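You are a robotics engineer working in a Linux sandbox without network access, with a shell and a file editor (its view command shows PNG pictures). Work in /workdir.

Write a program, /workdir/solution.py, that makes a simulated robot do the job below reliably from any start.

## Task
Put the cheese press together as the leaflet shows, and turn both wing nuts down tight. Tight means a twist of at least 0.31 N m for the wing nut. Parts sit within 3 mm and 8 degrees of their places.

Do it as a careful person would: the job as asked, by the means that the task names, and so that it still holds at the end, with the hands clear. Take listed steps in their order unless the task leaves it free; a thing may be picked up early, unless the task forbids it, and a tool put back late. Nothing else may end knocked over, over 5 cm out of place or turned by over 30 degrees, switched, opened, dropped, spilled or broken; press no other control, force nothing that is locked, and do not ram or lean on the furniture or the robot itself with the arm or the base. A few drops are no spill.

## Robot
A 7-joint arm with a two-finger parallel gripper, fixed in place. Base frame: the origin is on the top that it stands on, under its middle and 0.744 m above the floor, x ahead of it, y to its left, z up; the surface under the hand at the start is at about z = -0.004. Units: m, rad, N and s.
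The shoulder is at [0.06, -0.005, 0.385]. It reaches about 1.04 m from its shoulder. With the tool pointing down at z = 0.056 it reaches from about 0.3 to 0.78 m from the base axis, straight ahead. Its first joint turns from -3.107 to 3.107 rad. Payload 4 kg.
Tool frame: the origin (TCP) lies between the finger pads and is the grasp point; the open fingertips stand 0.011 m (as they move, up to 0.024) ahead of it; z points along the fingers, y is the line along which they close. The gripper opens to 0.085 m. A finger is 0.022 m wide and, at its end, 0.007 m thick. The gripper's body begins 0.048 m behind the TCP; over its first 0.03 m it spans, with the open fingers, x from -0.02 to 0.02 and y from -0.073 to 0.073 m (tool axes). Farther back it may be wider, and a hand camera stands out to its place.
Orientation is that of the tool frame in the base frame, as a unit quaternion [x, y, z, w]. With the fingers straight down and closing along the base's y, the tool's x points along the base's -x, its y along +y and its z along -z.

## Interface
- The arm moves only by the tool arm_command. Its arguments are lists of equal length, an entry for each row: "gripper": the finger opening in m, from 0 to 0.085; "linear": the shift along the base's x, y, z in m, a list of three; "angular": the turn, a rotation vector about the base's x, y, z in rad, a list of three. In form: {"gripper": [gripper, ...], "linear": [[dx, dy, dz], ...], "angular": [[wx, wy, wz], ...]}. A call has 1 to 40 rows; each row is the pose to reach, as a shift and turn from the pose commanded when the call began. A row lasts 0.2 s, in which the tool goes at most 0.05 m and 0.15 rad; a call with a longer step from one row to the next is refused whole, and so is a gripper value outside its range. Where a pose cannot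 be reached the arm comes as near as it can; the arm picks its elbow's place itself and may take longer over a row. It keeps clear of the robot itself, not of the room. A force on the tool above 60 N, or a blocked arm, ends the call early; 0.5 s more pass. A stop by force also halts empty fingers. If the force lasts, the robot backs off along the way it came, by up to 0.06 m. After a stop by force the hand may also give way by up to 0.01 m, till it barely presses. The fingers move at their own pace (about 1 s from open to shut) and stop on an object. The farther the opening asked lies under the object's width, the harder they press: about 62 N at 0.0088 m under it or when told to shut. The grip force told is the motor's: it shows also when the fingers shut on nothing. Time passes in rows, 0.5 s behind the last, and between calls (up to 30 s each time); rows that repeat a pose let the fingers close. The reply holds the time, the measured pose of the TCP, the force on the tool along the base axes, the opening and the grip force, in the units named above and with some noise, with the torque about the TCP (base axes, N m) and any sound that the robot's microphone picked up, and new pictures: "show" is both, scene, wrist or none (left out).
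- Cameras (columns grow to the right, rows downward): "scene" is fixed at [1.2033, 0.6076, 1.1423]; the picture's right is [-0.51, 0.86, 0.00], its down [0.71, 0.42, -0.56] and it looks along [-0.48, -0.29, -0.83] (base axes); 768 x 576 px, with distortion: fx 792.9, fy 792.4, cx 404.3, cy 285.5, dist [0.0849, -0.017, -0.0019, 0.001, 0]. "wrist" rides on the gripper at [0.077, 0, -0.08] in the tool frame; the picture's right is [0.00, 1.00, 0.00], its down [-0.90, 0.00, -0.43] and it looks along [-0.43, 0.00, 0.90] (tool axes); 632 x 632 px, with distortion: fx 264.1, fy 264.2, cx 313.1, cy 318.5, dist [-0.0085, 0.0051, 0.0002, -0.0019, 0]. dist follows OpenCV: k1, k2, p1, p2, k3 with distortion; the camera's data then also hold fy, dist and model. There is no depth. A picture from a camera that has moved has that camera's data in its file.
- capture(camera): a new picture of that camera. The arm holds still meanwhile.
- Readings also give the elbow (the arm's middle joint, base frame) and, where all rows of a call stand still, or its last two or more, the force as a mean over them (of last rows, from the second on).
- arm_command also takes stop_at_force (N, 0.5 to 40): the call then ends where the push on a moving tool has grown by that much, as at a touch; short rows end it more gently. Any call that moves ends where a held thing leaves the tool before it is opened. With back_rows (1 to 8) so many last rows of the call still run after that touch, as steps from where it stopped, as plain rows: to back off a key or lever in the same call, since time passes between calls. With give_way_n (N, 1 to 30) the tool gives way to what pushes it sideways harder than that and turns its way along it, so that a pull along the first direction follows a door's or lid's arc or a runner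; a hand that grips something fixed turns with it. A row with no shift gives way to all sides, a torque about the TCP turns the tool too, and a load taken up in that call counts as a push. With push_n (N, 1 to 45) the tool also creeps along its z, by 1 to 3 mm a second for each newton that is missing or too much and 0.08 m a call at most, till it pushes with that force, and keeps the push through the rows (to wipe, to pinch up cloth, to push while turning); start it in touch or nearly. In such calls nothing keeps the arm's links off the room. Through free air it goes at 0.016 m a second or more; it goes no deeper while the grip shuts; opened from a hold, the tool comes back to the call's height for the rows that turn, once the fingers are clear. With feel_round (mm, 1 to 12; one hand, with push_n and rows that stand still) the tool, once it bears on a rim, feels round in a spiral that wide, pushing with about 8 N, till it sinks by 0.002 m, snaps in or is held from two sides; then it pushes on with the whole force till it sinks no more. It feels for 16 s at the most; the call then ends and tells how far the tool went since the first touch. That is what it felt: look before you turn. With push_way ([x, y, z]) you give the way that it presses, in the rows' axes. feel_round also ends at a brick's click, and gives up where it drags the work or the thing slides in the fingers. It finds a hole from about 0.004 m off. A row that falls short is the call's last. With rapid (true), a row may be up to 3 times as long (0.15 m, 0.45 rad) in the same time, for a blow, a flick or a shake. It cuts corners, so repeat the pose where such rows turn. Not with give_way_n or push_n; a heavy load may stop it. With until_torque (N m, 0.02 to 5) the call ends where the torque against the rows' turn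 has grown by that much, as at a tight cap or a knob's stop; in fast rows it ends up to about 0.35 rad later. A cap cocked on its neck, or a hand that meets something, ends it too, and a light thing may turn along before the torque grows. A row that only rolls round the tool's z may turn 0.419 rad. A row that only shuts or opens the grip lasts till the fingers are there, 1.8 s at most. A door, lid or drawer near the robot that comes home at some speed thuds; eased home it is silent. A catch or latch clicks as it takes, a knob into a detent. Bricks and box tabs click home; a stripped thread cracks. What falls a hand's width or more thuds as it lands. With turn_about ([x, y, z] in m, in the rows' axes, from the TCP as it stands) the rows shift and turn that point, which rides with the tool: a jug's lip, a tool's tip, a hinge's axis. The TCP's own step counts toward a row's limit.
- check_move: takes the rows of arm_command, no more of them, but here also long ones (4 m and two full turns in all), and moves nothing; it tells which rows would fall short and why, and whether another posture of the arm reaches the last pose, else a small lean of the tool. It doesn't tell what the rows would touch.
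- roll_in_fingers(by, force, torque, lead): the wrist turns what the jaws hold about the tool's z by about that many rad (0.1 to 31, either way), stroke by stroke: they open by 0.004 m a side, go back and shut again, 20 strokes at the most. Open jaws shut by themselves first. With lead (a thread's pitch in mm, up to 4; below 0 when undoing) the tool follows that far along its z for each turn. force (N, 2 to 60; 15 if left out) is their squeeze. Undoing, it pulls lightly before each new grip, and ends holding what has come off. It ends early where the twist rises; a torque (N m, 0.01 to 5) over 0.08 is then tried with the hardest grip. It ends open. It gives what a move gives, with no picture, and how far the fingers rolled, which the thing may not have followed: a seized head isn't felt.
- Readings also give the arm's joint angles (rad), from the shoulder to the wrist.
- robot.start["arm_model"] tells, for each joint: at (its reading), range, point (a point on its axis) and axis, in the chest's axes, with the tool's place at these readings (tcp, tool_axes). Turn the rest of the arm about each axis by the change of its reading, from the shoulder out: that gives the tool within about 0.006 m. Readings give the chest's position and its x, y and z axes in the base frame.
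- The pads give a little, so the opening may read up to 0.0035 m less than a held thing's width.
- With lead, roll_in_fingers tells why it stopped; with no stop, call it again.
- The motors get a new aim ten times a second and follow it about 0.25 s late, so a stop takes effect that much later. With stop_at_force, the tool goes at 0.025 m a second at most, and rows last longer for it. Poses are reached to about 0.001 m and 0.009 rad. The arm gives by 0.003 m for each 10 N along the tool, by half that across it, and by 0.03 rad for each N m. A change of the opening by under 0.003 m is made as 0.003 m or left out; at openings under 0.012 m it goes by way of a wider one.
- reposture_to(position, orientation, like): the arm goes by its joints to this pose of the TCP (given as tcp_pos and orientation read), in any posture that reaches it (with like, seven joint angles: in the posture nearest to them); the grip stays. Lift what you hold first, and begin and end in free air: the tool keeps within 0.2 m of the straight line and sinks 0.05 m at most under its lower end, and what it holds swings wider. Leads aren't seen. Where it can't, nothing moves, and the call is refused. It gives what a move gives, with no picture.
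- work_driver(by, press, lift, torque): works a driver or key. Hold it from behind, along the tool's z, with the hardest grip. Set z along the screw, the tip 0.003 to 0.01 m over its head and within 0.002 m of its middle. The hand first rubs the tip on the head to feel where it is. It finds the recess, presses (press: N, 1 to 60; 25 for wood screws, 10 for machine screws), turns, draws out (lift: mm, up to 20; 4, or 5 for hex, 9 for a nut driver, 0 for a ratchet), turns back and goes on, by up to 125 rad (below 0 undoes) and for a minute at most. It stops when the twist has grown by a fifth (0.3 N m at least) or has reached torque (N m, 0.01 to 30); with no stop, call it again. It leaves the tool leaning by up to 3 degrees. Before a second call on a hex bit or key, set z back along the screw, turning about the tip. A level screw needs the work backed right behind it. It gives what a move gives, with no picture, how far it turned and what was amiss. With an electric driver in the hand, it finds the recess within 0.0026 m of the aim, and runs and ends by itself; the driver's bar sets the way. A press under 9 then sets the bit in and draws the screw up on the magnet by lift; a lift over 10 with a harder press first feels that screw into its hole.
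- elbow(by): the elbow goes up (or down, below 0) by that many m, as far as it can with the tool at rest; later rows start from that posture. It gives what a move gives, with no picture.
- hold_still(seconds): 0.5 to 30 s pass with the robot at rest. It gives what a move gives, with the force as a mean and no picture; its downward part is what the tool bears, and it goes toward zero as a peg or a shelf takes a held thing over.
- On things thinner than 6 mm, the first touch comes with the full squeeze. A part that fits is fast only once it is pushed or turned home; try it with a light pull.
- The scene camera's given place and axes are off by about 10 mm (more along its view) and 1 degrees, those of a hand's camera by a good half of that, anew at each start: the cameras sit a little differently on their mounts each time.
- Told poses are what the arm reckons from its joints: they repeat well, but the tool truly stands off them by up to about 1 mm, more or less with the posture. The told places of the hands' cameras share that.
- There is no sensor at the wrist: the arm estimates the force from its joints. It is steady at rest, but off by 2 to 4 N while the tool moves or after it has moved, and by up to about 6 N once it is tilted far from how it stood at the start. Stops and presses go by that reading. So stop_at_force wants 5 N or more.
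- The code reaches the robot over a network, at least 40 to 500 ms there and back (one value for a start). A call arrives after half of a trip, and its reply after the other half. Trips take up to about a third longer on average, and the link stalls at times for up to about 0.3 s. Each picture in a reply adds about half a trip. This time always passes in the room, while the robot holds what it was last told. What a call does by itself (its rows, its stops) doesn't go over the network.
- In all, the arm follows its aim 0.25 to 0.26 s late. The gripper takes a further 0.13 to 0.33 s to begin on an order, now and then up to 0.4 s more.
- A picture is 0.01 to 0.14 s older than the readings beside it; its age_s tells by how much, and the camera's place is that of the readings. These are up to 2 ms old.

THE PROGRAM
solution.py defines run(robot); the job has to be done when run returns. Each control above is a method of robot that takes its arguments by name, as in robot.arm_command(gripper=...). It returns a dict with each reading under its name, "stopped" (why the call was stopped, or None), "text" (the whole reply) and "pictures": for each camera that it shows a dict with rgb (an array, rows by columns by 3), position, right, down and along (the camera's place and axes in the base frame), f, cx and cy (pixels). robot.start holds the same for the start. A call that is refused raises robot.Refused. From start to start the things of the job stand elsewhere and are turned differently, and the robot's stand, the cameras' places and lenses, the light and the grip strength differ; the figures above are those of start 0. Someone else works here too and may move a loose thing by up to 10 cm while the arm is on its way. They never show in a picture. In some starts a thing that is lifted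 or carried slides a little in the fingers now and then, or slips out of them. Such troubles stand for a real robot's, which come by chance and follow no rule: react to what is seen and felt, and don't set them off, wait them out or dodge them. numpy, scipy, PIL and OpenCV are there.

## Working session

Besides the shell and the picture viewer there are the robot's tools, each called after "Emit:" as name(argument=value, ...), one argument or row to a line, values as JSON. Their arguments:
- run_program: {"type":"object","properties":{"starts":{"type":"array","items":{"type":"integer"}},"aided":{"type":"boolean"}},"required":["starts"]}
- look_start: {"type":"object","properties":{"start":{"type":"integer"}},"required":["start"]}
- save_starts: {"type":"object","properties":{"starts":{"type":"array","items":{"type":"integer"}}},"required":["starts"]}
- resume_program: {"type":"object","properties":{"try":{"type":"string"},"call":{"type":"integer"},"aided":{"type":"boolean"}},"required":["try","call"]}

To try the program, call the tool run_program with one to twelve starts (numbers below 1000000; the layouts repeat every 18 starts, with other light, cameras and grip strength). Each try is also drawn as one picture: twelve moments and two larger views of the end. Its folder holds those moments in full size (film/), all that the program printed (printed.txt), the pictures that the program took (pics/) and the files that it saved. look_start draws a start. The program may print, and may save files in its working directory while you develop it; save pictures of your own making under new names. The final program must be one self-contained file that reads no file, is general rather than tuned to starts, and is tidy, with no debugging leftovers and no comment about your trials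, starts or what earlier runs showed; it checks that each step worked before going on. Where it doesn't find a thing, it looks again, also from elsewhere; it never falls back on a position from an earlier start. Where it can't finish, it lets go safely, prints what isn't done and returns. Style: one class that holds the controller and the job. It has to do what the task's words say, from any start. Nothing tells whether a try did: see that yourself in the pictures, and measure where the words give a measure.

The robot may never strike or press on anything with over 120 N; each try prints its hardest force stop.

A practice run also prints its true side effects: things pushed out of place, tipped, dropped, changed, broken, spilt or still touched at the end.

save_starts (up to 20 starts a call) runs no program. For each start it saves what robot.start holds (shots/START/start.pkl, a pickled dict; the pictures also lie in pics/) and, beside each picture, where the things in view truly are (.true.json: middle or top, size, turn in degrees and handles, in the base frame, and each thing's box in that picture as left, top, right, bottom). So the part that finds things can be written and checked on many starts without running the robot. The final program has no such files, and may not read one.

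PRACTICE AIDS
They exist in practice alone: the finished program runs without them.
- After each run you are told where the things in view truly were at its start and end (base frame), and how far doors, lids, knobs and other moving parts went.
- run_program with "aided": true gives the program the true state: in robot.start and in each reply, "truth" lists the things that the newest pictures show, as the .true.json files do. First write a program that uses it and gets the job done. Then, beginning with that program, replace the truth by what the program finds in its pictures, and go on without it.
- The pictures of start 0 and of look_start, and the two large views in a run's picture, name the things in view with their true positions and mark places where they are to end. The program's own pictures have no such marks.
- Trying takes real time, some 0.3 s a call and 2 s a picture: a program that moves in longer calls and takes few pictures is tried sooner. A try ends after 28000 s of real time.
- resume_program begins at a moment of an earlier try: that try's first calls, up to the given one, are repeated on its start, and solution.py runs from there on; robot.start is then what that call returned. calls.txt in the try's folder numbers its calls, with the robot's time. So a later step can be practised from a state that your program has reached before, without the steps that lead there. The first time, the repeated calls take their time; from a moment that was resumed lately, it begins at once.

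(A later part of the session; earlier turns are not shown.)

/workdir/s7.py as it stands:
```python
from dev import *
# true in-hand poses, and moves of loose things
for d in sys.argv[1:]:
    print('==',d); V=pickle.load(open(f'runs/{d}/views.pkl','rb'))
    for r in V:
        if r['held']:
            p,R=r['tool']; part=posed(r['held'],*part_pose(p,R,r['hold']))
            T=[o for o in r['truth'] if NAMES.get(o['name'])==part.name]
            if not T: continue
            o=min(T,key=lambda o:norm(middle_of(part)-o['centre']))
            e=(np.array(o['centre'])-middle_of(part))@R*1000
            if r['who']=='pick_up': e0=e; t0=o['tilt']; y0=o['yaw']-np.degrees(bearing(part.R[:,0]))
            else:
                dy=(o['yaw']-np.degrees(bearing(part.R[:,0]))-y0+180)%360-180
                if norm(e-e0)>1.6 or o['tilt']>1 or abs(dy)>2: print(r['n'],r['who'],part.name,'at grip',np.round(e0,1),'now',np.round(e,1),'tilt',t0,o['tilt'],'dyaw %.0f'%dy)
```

Emit:
run_program(
  starts=[5,6,8,9,11,13,14,15,17,28],
  aided=true,
)

```text
start 5: the program ran to its end; ended at 889 s after 429 calls; force stops 0; side effects: none; picture: runs/030_start5/film.png
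truly, at the start (base frame, m): cheese press stand middle [0.414, 0.027, 0.093], turned 175.0 degrees; whey pan middle [0.618, 0.055, 0.004], turned 175.0 degrees; cheese mould middle [0.598, -0.074, 0.028], turned -2.0 degrees; follower disc middle [0.727, -0.075, 0.019], turned 175.0 degrees; pusher block middle [0.732, 0.095, 0.036], turned -149.0 degrees; pressure bar middle [0.825, -0.023, 0.003], turned 87.0 degrees; top bar middle [0.819, -0.198, 0.0], turned -4.0 degrees; coil spring middle [0.443, -0.105, 0.013], turned 138.0 degrees; thrust collar middle [0.629, -0.189, -0.001], turned 11.0 degrees; coil spring middle [0.768, 0.028, 0.013], turned 150.0 degrees; thrust collar middle [0.618, 0.055, 0.003], turned 85.0 degrees; wing nut middle [0.703, -0.137, 0.006], turned -10.0 degrees; wing nut middle [0.729, -0.013, 0.006], turned 177.0 degrees; cheese press leaflet middle [0.361, -0.257, 0.118], turned 171.0 degrees
truly, at the end (base frame, m): cheese press stand middle [0.414, 0.027, 0.093], turned 175.0 degrees; whey pan middle [0.414, 0.028, 0.033], turned 89.0 degrees; cheese mould middle [0.415, 0.027, 0.061], turned 24.0 degrees; follower disc middle [0.414, 0.027, 0.056], turned -145.0 degrees; pusher block middle [0.414, 0.027, 0.081], turned -94.0 degrees; pressure bar middle [0.873, -0.053, 0.003], turned 82.0 degrees; top bar middle [0.819, -0.198, 0.0], turned -4.0 degrees; coil spring middle [0.443, -0.105, 0.013], turned 138.0 degrees; thrust collar middle [0.629, -0.189, -0.001], turned 11.0 degrees; coil spring middle [0.768, 0.028, 0.013], turned 150.0 degrees; thrust collar middle [0.5, -0.125, -0.001], turned 107.0 degrees; wing nut middle [0.703, -0.137, 0.006], turned -10.0 degrees; wing nut middle [0.729, -0.013, 0.006], turned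 177.0 degrees
Setback: the pan has slid in the fingers.
Setback: the pan has slid in the fingers.
Setback: the fingers missed the pressure bar.
Setback: there is no way to take the pressure bar.
Setback: there is no way to take the pressure bar.
Setback: there is no way to take the pressure bar.
Setback: there is no way to take the pressure bar.
Setback: there is no way to take the pressure bar.
Setback: there is no way to take the pressure bar.
Setback: there is no way to take the pressure bar.
Not done: fitting the pressure bar, fitting the spring, fitting the spring, fitting the top bar, fitting the collar, fitting the collar, fitting the nut, fitting the nut, turning the wing nuts down tight.

start 6: the program ran to its end; ended at 1446 s after 632 calls; force stops 0; side effects: none; picture: runs/030_start6/film.png
truly, at the start (base frame, m): cheese press stand middle [0.405, 0.217, 0.092], turned -177.0 degrees; whey pan middle [0.602, 0.274, 0.0], turned -177.0 degrees; cheese mould middle [0.608, 0.134, 0.025], turned 3.0 degrees; follower disc middle [0.727, 0.159, 0.016], turned -177.0 degrees; pusher block middle [0.714, 0.309, 0.033], turned -61.0 degrees; pressure bar middle [0.844, 0.227, -0.001], turned 79.0 degrees; top bar middle [0.785, 0.049, -0.005], turned 10.0 degrees; coil spring middle [0.697, 0.23, 0.01], turned -74.0 degrees; thrust collar middle [0.75, 0.241, -0.005], turned 108.0 degrees; coil spring middle [0.481, 0.111, 0.01], turned 163.0 degrees; thrust collar middle [0.602, 0.274, -0.001], turned 93.0 degrees; wing nut middle [0.7, 0.098, 0.002], turned 3.0 degrees; wing nut middle [0.373, 0.053, -0.002], turned -19.0 degrees; cheese press leaflet middle [0.437, -0.085, 0.114], turned -177.0 degrees
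truly, at the end (base frame, m): cheese press stand middle [0.407, 0.236, 0.092], turned 168.0 degrees; whey pan middle [0.408, 0.236, 0.03], turned 172.0 degrees; cheese mould middle [0.407, 0.236, 0.058], turned 7.0 degrees; follower disc middle [0.407, 0.236, 0.053], turned 171.0 degrees; pusher block middle [0.407, 0.236, 0.079], turned -72.0 degrees; pressure bar middle [0.406, 0.236, 0.12], turned -12.0 degrees; top bar middle [0.407, 0.236, 0.172], turned -11.0 degrees; coil spring middle [0.317, 0.254, 0.148], turned -71.0 degrees; thrust collar middle [0.317, 0.254, 0.181], turned 82.0 degrees; coil spring middle [0.496, 0.218, 0.148], turned -89.0 degrees; thrust collar middle [0.496, 0.218, 0.181], turned 68.0 degrees; wing nut middle [0.496, 0.217, 0.197], turned 7.0 degrees; wing nut middle [0.318, 0.254, 0.197], turned 57.0 degrees; cheese press leaflet middle [0.437, -0.085, 0.114], turned -177.0 degrees
Setback: the stand is not in sight.
The press is put together, and both wing nuts are tight.

start 8: the program ran to its end; ended at 1592 s after 883 calls; force stops 0; side effects: none; picture: runs/030_start8/film.png
truly, at the start (base frame, m): cheese press stand middle [0.382, 0.117, 0.098], turned -175.0 degrees; whey pan middle [0.577, 0.178, 0.006], turned -175.0 degrees; cheese mould middle [0.582, 0.049, 0.031], turned 6.0 degrees; follower disc middle [0.707, 0.069, 0.022], turned -175.0 degrees; pusher block middle [0.468, -0.026, 0.039], turned 8.0 degrees; pressure bar middle [0.803, 0.119, 0.006], turned 98.0 degrees; top bar middle [0.768, -0.035, 0.002], turned 11.0 degrees; coil spring middle [0.763, 0.114, 0.016], turned 95.0 degrees; thrust collar middle [0.74, 0.175, 0.001], turned 99.0 degrees; coil spring middle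 [0.747, 0.012, 0.016], turned -85.0 degrees; thrust collar middle [0.577, 0.178, 0.005], turned 95.0 degrees; wing nut middle [0.729, 0.241, 0.004], turned -109.0 degrees; wing nut middle [0.687, 0.164, 0.004], turned 29.0 degrees; cheese press leaflet middle [0.384, -0.186, 0.125], turned -180.0 degrees
truly, at the end (base frame, m): cheese press stand middle [0.38, 0.119, 0.098], turned -167.0 degrees; whey pan middle [0.379, 0.119, 0.036], turned -177.0 degrees; cheese mould middle [0.378, 0.119, 0.064], turned 35.0 degrees; follower disc middle [0.378, 0.119, 0.059], turned -102.0 degrees; pusher block middle [0.378, 0.119, 0.085], turned 67.0 degrees; pressure bar middle [0.38, 0.119, 0.126], turned -167.0 degrees; top bar middle [0.38, 0.118, 0.178], turned 13.0 degrees; coil spring middle [0.468, 0.139, 0.153], turned 106.0 degrees; thrust collar middle [0.292, 0.099, 0.188], turned 96.0 degrees; thrust collar middle [0.469, 0.139, 0.186], turned 100.0 degrees; wing nut middle [0.292, 0.099, 0.204], turned -75.0 degrees; wing nut middle [0.469, 0.139, 0.202], turned -143.0 degrees; cheese press leaflet middle [0.384, -0.186, 0.125], turned -180.0 degrees
Setback: a nut doesn't come tight.
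The press is put together, and both wing nuts are tight.

start 9: the program ran to its end; ended at 1560 s after 663 calls; force stops 0; side effects: none; picture: runs/030_start9/film.png
truly, at the start (base frame, m): cheese press stand middle [0.351, 0.082, 0.1], turned -139.0 degrees; whey pan middle [0.472, 0.254, 0.004], turned 132.0 degrees; cheese mould middle [0.56, 0.152, 0.03], turned 39.0 degrees; follower disc middle [0.664, 0.235, 0.02], turned 132.0 degrees; pusher block middle [0.56, 0.306, 0.038], turned -138.0 degrees; pressure bar middle [0.68, 0.35, 0.003], turned 134.0 degrees; top bar middle [0.796, 0.212, -0.001], turned 40.0 degrees; coil spring middle [0.581, 0.382, 0.014], turned -74.0 degrees; thrust collar middle [0.608, 0.341, -0.001], turned 134.0 degrees; coil spring middle [0.537, 0.367, 0.014], turned 57.0 degrees; thrust collar middle [0.472, 0.254, 0.003], turned 132.0 degrees; wing nut middle [0.474, -0.001, 0.002], turned -134.0 degrees; wing nut middle [0.595, 0.273, 0.006], turned -136.0 degrees
truly, at the end (base frame, m): cheese press stand middle [0.35, 0.078, 0.1], turned -141.0 degrees; whey pan middle [0.349, 0.077, 0.035], turned -8.0 degrees; cheese mould middle [0.349, 0.076, 0.064], turned 34.0 degrees; follower disc middle [0.348, 0.076, 0.058], turned 112.0 degrees; pusher block middle [0.348, 0.077, 0.085], turned 142.0 degrees; pressure bar middle [0.349, 0.078, 0.128], turned -141.0 degrees; top bar middle [0.35, 0.078, 0.182], turned -141.0 degrees; coil spring middle [0.276, 0.018, 0.158], turned 176.0 degrees; thrust collar middle [0.276, 0.019, 0.192], turned 74.0 degrees; coil spring middle [0.423, 0.137, 0.156], turned 63.0 degrees; thrust collar middle [0.423, 0.137, 0.191], turned 98.0 degrees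; wing nut middle [0.423, 0.137, 0.207], turned -54.0 degrees; wing nut middle [0.276, 0.018, 0.209], turned 102.0 degrees; cheese press leaflet middle [0.554, -0.14, 0.126], turned -138.0 degrees
Setback: the nut slipped out of the fingers.
The press is put together, and both wing nuts are tight.

start 11: the program ran to its end; ended at 703 s after 365 calls; force stops 0; side effects: none; picture: runs/030_start11/film.png
truly, at the start (base frame, m): cheese press stand middle [0.422, 0.036, 0.101], turned 178.0 degrees; whey pan middle [0.623, 0.076, 0.009], turned 178.0 degrees; cheese mould middle [0.623, -0.087, 0.034], turned 4.0 degrees; follower disc middle [0.74, -0.047, 0.025], turned 178.0 degrees; pusher block middle [0.723, 0.054, 0.042], turned -92.0 degrees; pressure bar middle [0.862, 0.013, 0.008], turned 77.0 degrees; top bar middle [0.801, -0.159, 0.005], turned -6.0 degrees; coil spring middle [0.772, 0.081, 0.019], turned -16.0 degrees; thrust collar middle [0.794, 0.039, 0.004], turned 86.0 degrees; coil spring middle [0.779, -0.112, 0.019], turned -93.0 degrees; thrust collar middle [0.623, 0.076, 0.008], turned 88.0 degrees; wing nut middle [0.461, -0.096, 0.007], turned 167.0 degrees; wing nut middle [0.732, 0.013, 0.011], turned 178.0 degrees
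truly, at the end (base frame, m): cheese press stand middle [0.422, 0.036, 0.101], turned 178.0 degrees; whey pan middle [0.421, 0.037, 0.039], turned 177.0 degrees; cheese mould middle [0.422, 0.036, 0.067], turned 31.0 degrees; pusher block middle [0.422, 0.036, 0.088], turned -48.0 degrees; pressure bar middle [0.931, -0.025, 0.008], turned 78.0 degrees; top bar middle [0.801, -0.159, 0.005], turned -6.0 degrees; coil spring middle [0.772, 0.081, 0.019], turned -16.0 degrees; thrust collar middle [0.794, 0.039, 0.004], turned 86.0 degrees; coil spring middle [0.779, -0.112, 0.019], turned -93.0 degrees; thrust collar middle [0.726, 0.15, 0.004], turned 134.0 degrees; wing nut middle [0.461, -0.096, 0.007], turned 167.0 degrees; wing nut middle [0.732, 0.013, 0.011], turned 178.0 degrees
Setback: the pan slipped out of the fingers.
Setback: the pressure bar is no longer where it was.
Setback: there is no way to take the pressure bar.
Setback: there is no way to take the pressure bar.
Setback: there is no way to take the pressure bar.
Setback: there is no way to take the pressure bar.
Setback: there is no way to take the pressure bar.
Setback: there is no way to take the pressure bar.
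Setback: there is no way to take the pressure bar.
Not done: fitting the pressure bar, fitting the spring, fitting the spring, fitting the top bar, fitting the collar, fitting the collar, fitting the nut, fitting the nut, turning the wing nuts down tight.

start 13: the program ran to its end; ended at 1912 s after 866 calls; force stops 0; side effects: none; picture: runs/030_start13/film.png
truly, at the start (base frame, m): cheese press stand middle [0.374, 0.085, 0.102], turned -179.0 degrees; whey pan middle [0.573, 0.134, 0.008], turned -179.0 degrees; cheese mould middle [0.574, -0.003, 0.033], turned 4.0 degrees; follower disc middle [0.695, 0.016, 0.024], turned -179.0 degrees; pusher block middle [0.68, 0.167, 0.042], turned -6.0 degrees; pressure bar middle [0.813, 0.11, 0.007], turned 91.0 degrees; top bar middle [0.728, -0.112, 0.003], turned 4.0 degrees; coil spring middle [0.766, 0.049, 0.018], turned 105.0 degrees; thrust collar middle [0.416, -0.05, 0.002], turned -87.0 degrees; coil spring middle [0.758, 0.182, 0.018], turned -110.0 degrees; thrust collar middle [0.573, 0.134, 0.006], turned 91.0 degrees; wing nut middle [0.344, -0.045, 0.005], turned 91.0 degrees; wing nut middle [0.7, 0.083, 0.01], turned 177.0 degrees; cheese press leaflet middle [0.375, -0.228, 0.127], turned -179.0 degrees
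truly, at the end (base frame, m): cheese press stand middle [0.374, 0.086, 0.102], turned -179.0 degrees; whey pan middle [0.373, 0.086, 0.038], turned 130.0 degrees; cheese mould middle [0.374, 0.086, 0.067], turned 35.0 degrees; follower disc middle [0.374, 0.086, 0.061], turned -134.0 degrees; pusher block middle [0.374, 0.086, 0.088], turned 24.0 degrees; pressure bar middle [0.373, 0.086, 0.131], turned 1.0 degrees; top bar middle [0.373, 0.087, 0.184], turned 1.0 degrees; coil spring middle [0.467, 0.087, 0.159], turned 135.0 degrees; thrust collar middle [0.467, 0.087, 0.193], turned -27.0 degrees; coil spring middle [0.28, 0.085, 0.16], turned 12.0 degrees; thrust collar middle [0.28, 0.085, 0.194], turned 113.0 degrees; wing nut middle [0.28, 0.085, 0.21], turned -51.0 degrees; wing nut middle [0.467, 0.087, 0.209], turned -91.0 degrees; cheese press leaflet middle [0.375, -0.228, 0.127], turned -179.0 degrees
Setback: the pan has slid in the fingers.
Setback: the follower is no longer where it was.
Setback: the nut is not in sight.
Setback: there is no way to take the nut.
Setback: there is no way to take the nut.
Setback: there is no way to take the nut.
Setback: there is no way to take the nut.
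The press is put together, and both wing nuts are tight.

start 14: the program ran to its end; ended at 1259 s after 534 calls; force stops 0; side effects: none; picture: runs/030_start14/film.png
truly, at the start (base frame, m): cheese press stand middle [0.395, 0.078, 0.094], turned -178.0 degrees; whey pan middle [0.594, 0.129, 0.003], turned -178.0 degrees; cheese mould middle [0.593, -0.003, 0.028], turned -3.0 degrees; follower disc middle [0.71, -0.005, 0.019], turned 172.0 degrees; pusher block middle [0.694, 0.112, 0.036], turned -88.0 degrees; pressure bar middle [0.816, 0.068, 0.002], turned 94.0 degrees; top bar middle [0.765, -0.092, -0.002], turned -2.0 degrees; coil spring middle [0.776, 0.054, 0.012], turned 92.0 degrees; thrust collar middle [0.756, 0.099, -0.002], turned 92.0 degrees; coil spring middle [0.745, 0.142, 0.012], turned -39.0 degrees; thrust collar middle [0.594, 0.129, 0.002], turned 92.0 degrees; wing nut middle [0.441, -0.071, 0.001], turned -92.0 degrees; wing nut middle [0.705, 0.072, 0.005], turned -178.0 degrees; cheese press leaflet middle [0.391, -0.225, 0.117], turned -176.0 degrees
truly, at the end (base frame, m): cheese press stand middle [0.395, 0.078, 0.094], turned -178.0 degrees; whey pan middle [0.395, 0.079, 0.032], turned -176.0 degrees; cheese mould middle [0.395, 0.078, 0.06], turned 31.0 degrees; follower disc middle [0.395, 0.077, 0.055], turned -142.0 degrees; pusher block middle [0.395, 0.077, 0.08], turned -56.0 degrees; pressure bar middle [0.394, 0.077, 0.122], turned 2.0 degrees; top bar middle [0.395, 0.078, 0.173], turned 2.0 degrees; coil spring middle [0.305, 0.075, 0.149], turned 68.0 degrees; thrust collar middle [0.305, 0.075, 0.182], turned 47.0 degrees; coil spring middle [0.485, 0.08, 0.149], turned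 53.0 degrees; thrust collar middle [0.485, 0.081, 0.181], turned 155.0 degrees; wing nut middle [0.485, 0.08, 0.197], turned 125.0 degrees; wing nut middle [0.305, 0.075, 0.197], turned 48.0 degrees; cheese press leaflet middle [0.391, -0.225, 0.117], turned -176.0 degrees
The press is put together, and both wing nuts are tight.

start 15: the program ran to its end; ended at 1458 s after 641 calls; force stops 0; side effects: none; picture: runs/030_start15/film.png
truly, at the start (base frame, m): cheese press stand middle [0.39, 0.065, 0.097], turned -179.0 degrees; whey pan middle [0.591, 0.096, 0.008], turned -180.0 degrees; cheese mould middle [0.596, -0.041, 0.032], turned 2.0 degrees; follower disc middle [0.711, -0.003, 0.024], turned -179.0 degrees; pusher block middle [0.689, 0.097, 0.04], turned -179.0 degrees; pressure bar middle [0.828, 0.095, 0.007], turned -85.0 degrees; top bar middle [0.72, -0.123, 0.004], turned -3.0 degrees; coil spring middle [0.738, 0.165, 0.018], turned 43.0 degrees; thrust collar middle [0.682, 0.15, 0.003], turned -65.0 degrees; coil spring middle [0.779, -0.004, 0.018], turned -101.0 degrees; thrust collar middle [0.591, 0.096, 0.007], turned 90.0 degrees; wing nut middle [0.763, 0.088, 0.006], turned 168.0 degrees; wing nut middle [0.7, 0.057, 0.01], turned -179.0 degrees
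truly, at the end (base frame, m): cheese press stand middle [0.399, 0.06, 0.097], turned 172.0 degrees; whey pan middle [0.398, 0.061, 0.037], turned 160.0 degrees; cheese mould middle [0.398, 0.06, 0.064], turned 23.0 degrees; follower disc middle [0.398, 0.06, 0.059], turned -142.0 degrees; pusher block middle [0.398, 0.06, 0.083], turned -141.0 degrees; pressure bar middle [0.398, 0.06, 0.124], turned 172.0 degrees; top bar middle [0.399, 0.06, 0.173], turned -8.0 degrees; coil spring middle [0.485, 0.048, 0.15], turned 37.0 degrees; thrust collar middle [0.312, 0.073, 0.182], turned -86.0 degrees; coil spring middle [0.312, 0.073, 0.151], turned 161.0 degrees; thrust collar middle [0.485, 0.048, 0.182], turned 82.0 degrees; wing nut middle [0.312, 0.072, 0.198], turned 146.0 degrees; wing nut middle [0.486, 0.048, 0.197], turned 18.0 degrees; cheese press leaflet middle [0.392, -0.232, 0.123], turned 174.0 degrees
Setback: the nut slipped out of the fingers.
Setback: the fingers missed the nut.
The press is put together, and both wing nuts are tight.

start 17: the program ran to its end; ended at 1865 s after 753 calls; force stops 0; side effects: none; picture: runs/030_start17/film.png
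truly, at the start (base frame, m): cheese press stand middle [0.331, 0.209, 0.1], turned -129.0 degrees; whey pan middle [0.422, 0.393, 0.009], turned 141.0 degrees; cheese mould middle [0.525, 0.302, 0.034], turned 53.0 degrees; follower disc middle [0.591, 0.41, 0.025], turned 141.0 degrees; pusher block middle [0.501, 0.458, 0.042], turned -39.0 degrees; pressure bar middle [0.621, 0.54, 0.008], turned 156.0 degrees; top bar middle [0.72, 0.363, 0.004], turned 34.0 degrees; coil spring middle [0.475, 0.514, 0.018], turned -6.0 degrees; thrust collar middle [0.538, 0.186, 0.004], turned -89.0 degrees; coil spring middle [0.496, 0.543, 0.018], turned 139.0 degrees; thrust collar middle [0.422, 0.393, 0.007], turned 141.0 degrees; wing nut middle [0.619, 0.349, 0.011], turned 51.0 degrees; wing nut middle [0.538, 0.44, 0.011], turned -129.0 degrees; cheese press leaflet middle [0.576, 0.028, 0.128], turned -129.0 degrees
truly, at the end (base frame, m): cheese press stand middle [0.331, 0.209, 0.1], turned -129.0 degrees; whey pan middle [0.331, 0.209, 0.038], turned 132.0 degrees; cheese mould middle [0.331, 0.209, 0.067], turned 43.0 degrees; follower disc middle [0.33, 0.21, 0.062], turned 147.0 degrees; pusher block middle [0.33, 0.21, 0.087], turned -123.0 degrees; pressure bar middle [0.581, 0.461, 0.02], turned 179.0 degrees; top bar middle [0.72, 0.363, 0.004], turned 34.0 degrees; coil spring middle [0.475, 0.514, 0.018], turned -6.0 degrees; thrust collar middle [0.538, 0.186, 0.004], turned -89.0 degrees; coil spring middle [0.496, 0.543, 0.018], turned 139.0 degrees; thrust collar middle [0.45, 0.15, 0.004], turned 140.0 degrees; wing nut middle [0.619, 0.349, 0.011], turned 51.0 degrees; wing nut middle [0.542, 0.445, 0.015], turned -126.0 degrees; cheese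 press leaflet middle [0.576, 0.028, 0.128], turned -129.0 degrees
Setback: the pressure bar is not in sight.
Setback: the pressure bar is not in sight.
Setback: the pressure bar is not in sight.
Setback: the pressure bar is not in sight.
Setback: the pressure bar is not in sight.
Setback: the pressure bar is not in sight.
Setback: the pressure bar is not in sight.
Setback: the pressure bar is not in sight.
Not done: fitting the pressure bar, fitting the spring, fitting the spring, fitting the top bar, fitting the collar, fitting the collar, fitting the nut, fitting the nut, turning the wing nuts down tight.

start 28: the program ran to its end; ended at 1851 s after 875 calls; force stops 0; side effects: none; picture: runs/030_start28/film.png
truly, at the start (base frame, m): cheese press stand middle [0.397, 0.02, 0.098], turned -175.0 degrees; whey pan middle [0.591, 0.083, 0.007], turned -175.0 degrees; cheese mould middle [0.602, -0.045, 0.031], turned 4.0 degrees; follower disc middle [0.722, -0.025, 0.022], turned -175.0 degrees; pusher block middle [0.7, 0.069, 0.04], turned -94.0 degrees; pressure bar middle [0.818, 0.108, 0.006], turned -83.0 degrees; top bar middle [0.748, -0.129, 0.002], turned 2.0 degrees; coil spring middle [0.529, -0.13, 0.016], turned -27.0 degrees; thrust collar middle [0.765, 0.063, 0.002], turned 66.0 degrees; coil spring middle [0.797, -0.046, 0.016], turned -109.0 degrees; thrust collar middle [0.591, 0.083, 0.005], turned 95.0 degrees; wing nut middle [0.698, -0.087, 0.009], turned 5.0 degrees; wing nut middle [0.711, 0.146, 0.004], turned 120.0 degrees; cheese press leaflet middle [0.407, -0.28, 0.126], turned -174.0 degrees
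truly, at the end (base frame, m): cheese press stand middle [0.396, 0.019, 0.098], turned -175.0 degrees; whey pan middle [0.396, 0.02, 0.036], turned 176.0 degrees; cheese mould middle [0.395, 0.019, 0.064], turned -6.0 degrees; follower disc middle [0.396, 0.02, 0.059], turned -169.0 degrees; pusher block middle [0.396, 0.019, 0.084], turned -133.0 degrees; pressure bar middle [0.396, 0.019, 0.125], turned -174.0 degrees; top bar middle [0.396, 0.02, 0.176], turned 5.0 degrees; coil spring middle [0.485, 0.028, 0.152], turned 8.0 degrees; thrust collar middle [0.306, 0.011, 0.186], turned 72.0 degrees; coil spring middle [0.307, 0.011, 0.153], turned 153.0 degrees; thrust collar middle [0.485, 0.029, 0.185], turned 55.0 degrees; wing nut middle [0.486, 0.028, 0.201], turned 95.0 degrees; wing nut middle [0.306, 0.011, 0.201], turned -55.0 degrees; cheese press leaflet middle [0.407, -0.278, 0.126], turned -174.0 degrees
Setback: the pressure bar slipped out of the fingers.
Setback: the pressure bar slipped out of the fingers.
Setback: the nut slipped out of the fingers.
Setback: the nut slipped out of the fingers.
Setback: the nut is not in sight.
Setback: there is no way to take the nut.
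The press is put together, and both wing nuts are tight.
```

```bash
cd /workdir; for s in 5 11 17; do echo == $s; grep -A14 -m1 "('pressure bar', 0)" runs/030_start$s/log.txt | cut -c1-230; done; echo; grep -B6 -A2 "has slid" runs/030_start5/log.txt runs/030_start13/log.txt | cut -c1-200 | grep -E "pick|held|slid"; python3 s7.py 030_start5 030_start13 | grep pan
```

```text
== 5
[240] ===== ('pressure bar', 0) t 524.4
[244] found pressure bar [825.1 -22.7   4.2] yaw 86 tilt 0 sc 0.60 (err [0.1 0.3 1.2] yaw 87 tilt 0)
[244]   pick direct False lean 0 skew 9 yaw 86 p [-0.   2.8 27.1]
[252] >>> Setback: the fingers missed the pressure bar.
[252] RECOVER t 554.1
[271] SURVEY [('pre', 0.66), ('top', 0.7), ('spr', 0.65), ('spr', 0.63), ('nut', 0.49), ('nut', 0.49), ('col', 0.7), ('col', 0.62)]
[271] ===== ('pressure bar', 0) t 594.8
[277] found pressure bar [872.3 -53.1   4.2] yaw 82 tilt 0 sc 0.67 (err [-0.7 -0.1  1.2] yaw 82 tilt 0)
[277] >>> Setback: there is no way to take the pressure bar.
[277] RECOVER t 611.1
[295] SURVEY [('pre', 0.7), ('top', 0.7), ('spr', 0.7), ('spr', 0.59), ('nut', 0.51), ('nut', 0.5), ('col', 0.68), ('col', 0.63)]
[295] ===== ('pressure bar', 0) t 644.2
[301] found pressure bar [872.3 -53.1   4.2] yaw 82 tilt 0 sc 0.68 (err [-0.7 -0.1  1.2] yaw 82 tilt 0)
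[301] >>> Setback: there is no way to take the pressure bar.
[301] RECOVER t 657.2
== 11
[182] ===== ('pressure bar', 0) t 379.9
[186] found pressure bar [861.5  13.    8.8] yaw 77 tilt 0 sc 0.66 (err [-0.5 -0.   0.8] yaw 77 tilt 0)
[186]   pick direct False lean 0 skew 14 yaw 77 p [-40.2   4.6  28.7]
[188] >>> Setback: the pressure bar is no longer where it was.
[188] RECOVER t 398.7
[208] SURVEY [('pre', 0.7), ('top', 0.62), ('spr', 0.69), ('spr', 0.66), ('nut', 0.48), ('nut', 0.47), ('col', 0.66), ('col', 0.62)]
[208] ===== ('pressure bar', 0) t 433.7
[214] found pressure bar [930.8 -24.7   8.8] yaw 78 tilt 0 sc 0.72 (err [-0.2  0.3  0.8] yaw 78 tilt 0)
[214] >>> Setback: there is no way to take the pressure bar.
[214] RECOVER t 448.6
[234] SURVEY [('pre', 0.67), ('top', 0.63), ('spr', 0.66), ('spr', 0.65), ('nut', 0.52), ('nut', 0.51), ('col', 0.68), ('col', 0.68)]
[234] ===== ('pressure bar', 0) t 479.9
[240] found pressure bar [930.6 -24.6   8.8] yaw 78 tilt 0 sc 0.71 (err [-0.4  0.4  0.8] yaw 78 tilt 0)
[240] >>> Setback: there is no way to take the pressure bar.
[240] RECOVER t 492.2
== 17
[150] ===== ('pressure bar', 0) t 372.6
[154] found pressure bar [620.2 540.7   8.5] yaw 156 tilt 0 sc 0.57 (err [-0.8  0.7  0.5] yaw 156 tilt 0)
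[154]   pick direct False lean 8 skew -9 yaw -24 p [ 2.6  2.9 28.4]
[164]   held w 33.6 (32.3) hold [ 3.2  3.  28.5] q [ 0.82  1.42  0.11  0.47 -0.04  1.06 -1.22]
[164]   set down pressure bar [575.  450.    8.5] yaw 180 tilt 0 sc 0.00
[190] SURVEY [('pre', 0.0), ('top', 0.54), ('spr', 0.54), ('spr', 0.46), ('nut', 0.46), ('nut', 0.34), ('col', 0.54)]
[207] SURVEY [('pre', 0.33), ('top', 0.54), ('spr', 0.52), ('spr', 0.51), ('nut', 0.46), ('nut', 0.34), ('col', 0.55)]
[227] SURVEY [('pre', 0.0), ('top', 0.54), ('spr', 0.59), ('spr', 0.58), ('nut', 0.48), ('nut', 0.42), ('col', 0.63), ('col', 0.58)]
[227] >>> Setback: the pressure bar is not in sight.
[227] RECOVER t 551.7
[245] SURVEY [('pre', 0.0), ('top', 0.58), ('spr', 0.54), ('spr', 0.51), ('nut', 0.45), ('nut', 0.34), ('col', 0.58), ('col', 0.53)]
[249]   seated False sc 0.14 [0.  0.8 0. ] (err [-250.4 -251.4  109.5] yaw 179 tilt 9)
[249] ===== ('pressure bar', 0) t 616.1
[266] SURVEY [('pre', 0.0), ('top', 0.59), ('spr', 0.55), ('spr', 0.48), ('nut', 0.46), ('nut', 0.33), ('col', 0.6), ('col', 0.55)]
[283] SURVEY [('pre', 0.0), ('top', 0.52), ('spr', 0.58), ('spr', 0.57), ('nut', 0.49), ('nut', 0.42), ('col', 0.62), ('col', 0.58)]

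runs/030_start5/log.txt-[61]   pick direct True lean 0 skew 0 yaw 30 p [-29.   50.2  34.4]
runs/030_start5/log.txt-[68]   held w 3.6 (2.2) hold [-29.2  50.   34.6] q [ 0.16  1.   -0.07  1.51  0.1   0.63  0.25]
runs/030_start5/log.txt:[75] >>> Setback: the pan has slid in the fingers.
runs/030_start5/log.txt-[107]   pick direct True lean 0 skew 0 yaw 15 p [-15.   55.9  34.4]
runs/030_start5/log.txt-[115]   held w 3.6 (2.2) hold [-15.   55.9  34.5] q [ 0.25  1.06 -0.13  1.34  0.16  0.74 -0.16]
runs/030_start5/log.txt:[121] >>> Setback: the pan has slid in the fingers.
runs/030_start13/log.txt-[59]   pick direct True lean 0 skew 0 yaw 30 p [-30.9  53.5  35.1]
runs/030_start13/log.txt-[66]   held w 3.2 (2.4) hold [-31.   53.4  35.3] q [ 0.34  0.96 -0.05  1.6   0.08  0.58  0.09]
runs/030_start13/log.txt:[72] >>> Setback: the pan has slid in the fingers.Traceback (most recent call last):
  File "/workdir/s7.py", line 14, in <module>
    dy=(o['yaw']-np.degrees(bearing(part.R[:,0]))-y0+180)%360-180
                                                  ^^
NameError: name 'y0' is not defined
```

```bash
cd /workdir && for s in 6 8 15; do echo == $s; grep -A60 -m1 "straddle" runs/030_start$s/log.txt | cut -c1-150 | head -44; done
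```

```text
== 6
[438]   straddle nut [312.6 213.  201.8] yaw 40 tilt 0 sc 0.55 (err [-0.4 -0.  -1.2] yaw -140 tilt 0)
[476]   straddle nut [495.9 220.1 201.7] yaw 27 tilt 0 sc 0.59 (err [-0.1 -0.9 -1.3] yaw -153 tilt 0)
[515]   stroke True depth 8.74 w 0.0444 q [ 0.34  0.64 -0.2   1.65  0.16  0.87  1.3 ]
[520]   straddle nut [493.9 221.6 197.6] yaw 19 tilt 0 sc 0.48 (err [-1.1  1.6  0.6] yaw 23 tilt 0)
[522]   stroke True depth 8.77 w 0.0176 q [ 0.71  0.64  0.37  1.66 -0.28  0.9  -0.46]
[528]   twist 0.73
[531] >>> Setback: the stand is not in sight.
[531] RECOVER t 1257.9
[549] SURVEY []
[554]   straddle nut [313.7 230.6 194.6] yaw 35 tilt 0 sc 0.50 (err [ 0.7 -0.4 -2.4] yaw -145 tilt 0)
[559]   straddle nut [494.8 219.2 194.5] yaw 14 tilt 0 sc 0.54 (err [-0.2 -0.8 -2.5] yaw 15 tilt 0)
[562]   stroke True depth 8.78 w 0.0444 q [ 0.13  0.71 -0.55  1.62  0.44  0.94  0.98]
[567]   straddle nut [496.2 220.2 196.7] yaw 13 tilt 0 sc 0.51 (err [-0.8  1.2 -0.3] yaw 17 tilt 0)
[569]   stroke True depth 8.81 w 0.0176 q [ 0.49  0.63  0.05  1.64 -0.03  0.88 -0.82]
[575]   twist 0.76
[580]   straddle nut [317.9 251.7 195.1] yaw 28 tilt 0 sc 0.51 (err [ 0.9 -0.3 -1.9] yaw -152 tilt 0)
[583]   stroke True depth 8.59 w 0.0444 q [ 0.89  0.42  0.16  2.08 -0.1   0.66 -1.23]
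[588]   straddle nut [316.6 254.  195.3] yaw 61 tilt 0 sc 0.47 (err [-1.4 -0.  -1.7] yaw 61 tilt 0)
[590]   stroke True depth 8.61 w 0.0184 q [ 0.66  0.42 -0.15  2.06  0.1   0.66 -0.32]
[607]   twist 0.62
[612]   straddle nut [495.7 217.4 195.4] yaw 7 tilt 0 sc 0.57 (err [-0.3  0.4 -1.6] yaw 7 tilt 0)
[614]   stroke True depth 8.81 w 0.0184 q [ 0.52  0.62  0.09  1.65 -0.07  0.87 -0.74]
[631]   twist 0.75
[632] >>> The press is put together, and both wing nuts are tight.
[632] end t 1446.1 real 1766
== 8
[454]   straddle nut [290.4 109.9 208.1] yaw 25 tilt 0 sc 0.56 (err [-0.6  0.9 -1.9] yaw -155 tilt 0)
[485]   stroke True depth 7.66 w 0.0444 q [ 0.4   0.22 -0.05  2.37  0.03  0.55 -0.29]
[492]   straddle nut [472.  122.6 208. ] yaw 16 tilt 0 sc 0.63 (err [ 0.  -0.4 -1. ] yaw -164 tilt 0)
[531]   stroke True depth 9.47 w 0.0439 q [ 0.65  0.56  0.52  1.86 -0.37  0.82 -1.05]
[536]   straddle nut [471.  123.6 200.6] yaw 35 tilt 0 sc 0.52 (err [-1.   0.6 -1.4] yaw -145 tilt 0)
[538]   stroke True depth 9.50 w 0.0184 q [ 0.43  0.52  0.2   1.85 -0.14  0.78 -0.14]
[553]   twist 0.74
[559]   straddle nut [289.8 111.1 202.8] yaw 110 tilt 0 sc 0.51 (err [-1.2 -0.9 -1.2] yaw -70 tilt 0)
[562]   stroke True depth 7.67 w 0.0444 q [ 0.55  0.22  0.12  2.38 -0.05  0.55 -0.09]
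[566]   straddle nut [289.8 110.6 203.3] yaw 112 tilt 0 sc 0.49 (err [-1.2 -0.4 -0.7] yaw -69 tilt 0)
[568]   stroke True depth 7.68 w 0.0184 q [ 0.31  0.22 -0.16  2.37  0.07  0.56  0.96]
[593]   straddle nut [291.3 109.3 202.7] yaw 109 tilt 0 sc 0.56 (err [ 0.3 -1.7 -1.3] yaw -74 tilt 0)
[596]   stroke True depth 7.70 w 0.0444 q [ 0.52  0.21  0.1   2.38 -0.04  0.55 -0.13]
[601]   straddle nut [289.8 108.6 203.1] yaw 109 tilt 0 sc 0.50 (err [-1.2 -0.4 -0.9] yaw -72 tilt 0)
[603]   stroke True depth 7.70 w 0.0184 q [ 0.29  0.21 -0.18  2.37  0.07  0.56  0.92]
[628]   straddle nut [291.6 105.7 200.2] yaw 108 tilt 0 sc 0.52 (err [ 0.6 -3.3 -3.8] yaw -77 tilt 0)
[631]   stroke True depth 7.71 w 0.0439 q [ 0.48  0.22  0.06  2.38 -0.03  0.54 -0.11]
[635]   straddle nut [289.8 105.7 202.5] yaw 107 tilt 0 sc 0.49 (err [-1.2 -1.3 -1.5] yaw -74 tilt 0)
[637]   stroke True depth 7.71 w 0.0184 q [ 0.26  0.22 -0.2   2.37  0.08  0.56  0.87]
[662]   straddle nut [292.8 103.3 200.7] yaw 110 tilt 0 sc 0.56 (err [ 1.8 -3.7 -3.3] yaw -78 tilt 0)
[665]   stroke True depth 7.72 w 0.0444 q [ 0.44  0.22  0.04  2.38 -0.02  0.55 -0.08]
[669]   straddle nut [290.9 102.3 203.3] yaw 106 tilt 0 sc 0.49 (err [-0.1 -0.7 -0.7] yaw -74 tilt 0)
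[671]   stroke True depth 7.72 w 0.0179 q [ 0.23  0.21 -0.22  2.37  0.09  0.56  0.88]
[696]   straddle nut [293.3 101.3 203. ] yaw 109 tilt 0 sc 0.56 (err [ 2.3 -1.7 -1. ] yaw -78 tilt 0)
[699]   stroke True depth 7.74 w 0.0444 q [ 0.42  0.21  0.02  2.38 -0.    0.55 -0.11]
[704]   straddle nut [290.7 100.3 203.2] yaw 105 tilt 0 sc 0.53 (err [-1.3 -0.7 -0.8] yaw -76 tilt 0)
[706]   stroke True depth 7.76 w 0.0179 q [ 0.22  0.22 -0.21  2.37  0.08  0.57  0.79]
[731]   straddle nut [292.2  99.8 203.6] yaw 100 tilt 0 sc 0.53 (err [ 0.2 -1.2 -0.4] yaw -82 tilt 1)
[734]   stroke True depth 7.77 w 0.0444 q [ 0.43  0.21  0.03  2.38 -0.01  0.56 -0.26]
[735] >>> Setback: a nut doesn't come tight.
[735] RECOVER t 1385.0
[753] SURVEY []
[757]   straddle nut [290.3  99.5 202.4] yaw 99 tilt 0 sc 0.53 (err [-1.7 -0.5 -1.6] yaw -80 tilt 1)
[762]   straddle nut [471.2 132.2 199.3] yaw 37 tilt 0 sc 0.66 (err [ 1.2 -0.8 -2.7] yaw -143 tilt 0)
[765]   stroke True depth 9.53 w 0.0439 q [-0.05  0.6  -0.53  1.82  0.4   0.83  1.45]
[769]   straddle nut [471.7 132.  199.5] yaw 42 tilt 0 sc 0.55 (err [ 1.7 -1.  -2.5] yaw -138 tilt 0)
[771]   stroke True depth 9.56 w 0.0184 q [ 0.31  0.52  0.    1.84 -0.    0.78 -0.18]
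[782]   twist 0.63
[787]   straddle nut [290.8 100.4 203. ] yaw 104 tilt 0 sc 0.53 (err [-1.2 -0.6 -1. ] yaw -76 tilt 0)
[790]   stroke True depth 7.78 w 0.0444 q [ 0.37  0.21 -0.04  2.38  0.02  0.55 -0.21]
[795]   straddle nut [290.7 100.  203.3] yaw 106 tilt 0 sc 0.53 (err [-0.3 -0.  -0.7] yaw -75 tilt 0)
[797]   stroke True depth 7.80 w 0.0184 q [ 0.15  0.22 -0.29  2.38  0.12  0.56  0.8 ]
[822]   straddle nut [292.8  98.  202. ] yaw 108 tilt 0 sc 0.55 (err [ 1.8 -2.  -2. ] yaw -78 tilt 0)
[825]   stroke True depth 7.81 w 0.0439 q [ 0.35  0.22 -0.06  2.38  0.02  0.55 -0.15]
== 15
[416]   straddle nut [299.9  64.1 203.7] yaw 15 tilt 0 sc 0.61 (err [-0.1  1.1 -0.3] yaw 15 tilt 0)
[450]   straddle nut [475.4  68.8 204.7] yaw 9 tilt 0 sc 0.62 (err [0.4 0.8 0.7] yaw 9 tilt 0)
[493]   stroke True depth 9.62 w 0.0365 q [ 0.11  0.52 -0.07  1.88  0.05  0.74  0.9 ]
[497]   straddle nut [475.5  67.6 197.2] yaw 34 tilt 0 sc 0.48 (err [-0.5 -0.4  0.2] yaw 33 tilt 0)
[499]   stroke True depth 9.66 w 0.0168 q [ 0.33  0.51  0.23  1.88 -0.16  0.78 -0.04]
[510]   twist 0.64
[515]   straddle nut [300.7  67.6 199.8] yaw 18 tilt 0 sc 0.58 (err [-0.3  0.6  0.8] yaw -162 tilt 0)
[526]   stroke True depth 8.95 w 0.0427 q [ 0.31  0.22  0.05  2.4  -0.02  0.52  0.86]
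[530]   straddle nut [301.2  68.  198.6] yaw 160 tilt 0 sc 0.58 (err [0.2 1.  0.6] yaw 157 tilt 0)
[532]   stroke True depth 8.98 w 0.0168 q [ 0.08  0.22 -0.22  2.38  0.1   0.55  1.79]
[550]   twist 0.78
[555]   straddle nut [455.3  49.2 192.9] yaw 176 tilt 0 sc 0.35 (err [-21.7  -8.8  -4.1] yaw 24 tilt 0)
[556]    ! STOP stopped in row 2: the held thing left the tool; the commanded pose is now the measured one
[556] >>> Setback: the fingers missed the nut.
[556] RECOVER t 1296.5
[574] SURVEY []
[578]   straddle nut [310.4  68.9 199.4] yaw 149 tilt 0 sc 0.57 (err [0.4 0.9 1.4] yaw 148 tilt 0)
[583]   straddle nut [484.5  48.9 195.9] yaw 22 tilt 0 sc 0.66 (err [ 0.5 -0.1 -1.1] yaw 21 tilt 0)
[586]   stroke True depth 9.88 w 0.0444 q [-0.08  0.55 -0.28  1.85  0.21  0.77  0.72]
[590]   straddle nut [484.7  49.6 195.1] yaw 19 tilt 0 sc 0.50 (err [-0.3 -0.4 -1.9] yaw 21 tilt 0)
[592]   stroke True depth 9.89 w 0.0175 q [ 0.15  0.52  0.05  1.86 -0.04  0.76 -0.26]
[603]   twist 0.70
[608]   straddle nut [312.2  72.7 199.9] yaw 148 tilt 0 sc 0.59 (err [1.2 1.7 1.9] yaw 147 tilt 0)
[611]   stroke True depth 9.01 w 0.0425 q [ 0.09  0.25 -0.21  2.35  0.09  0.54  0.54]
[616]   straddle nut [311.8  72.2 198.6] yaw 158 tilt 0 sc 0.57 (err [0.8 1.2 0.6] yaw 155 tilt 0)
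[618]   stroke True depth 9.07 w 0.0168 q [-0.14  0.28 -0.49  2.34  0.25  0.57  1.49]
[627]   twist 0.70
[632]   straddle nut [484.7  48.3 195.5] yaw 18 tilt 0 sc 0.61 (err [-1.3  0.3 -1.5] yaw 18 tilt 0)
[634]   stroke True depth 9.91 w 0.0175 q [ 0.13  0.52  0.03  1.86 -0.03  0.76 -0.28]
[640]   twist 0.58
[641] >>> The press is put together, and both wing nuts are tight.
[641] end t 1457.4 real 1891
```

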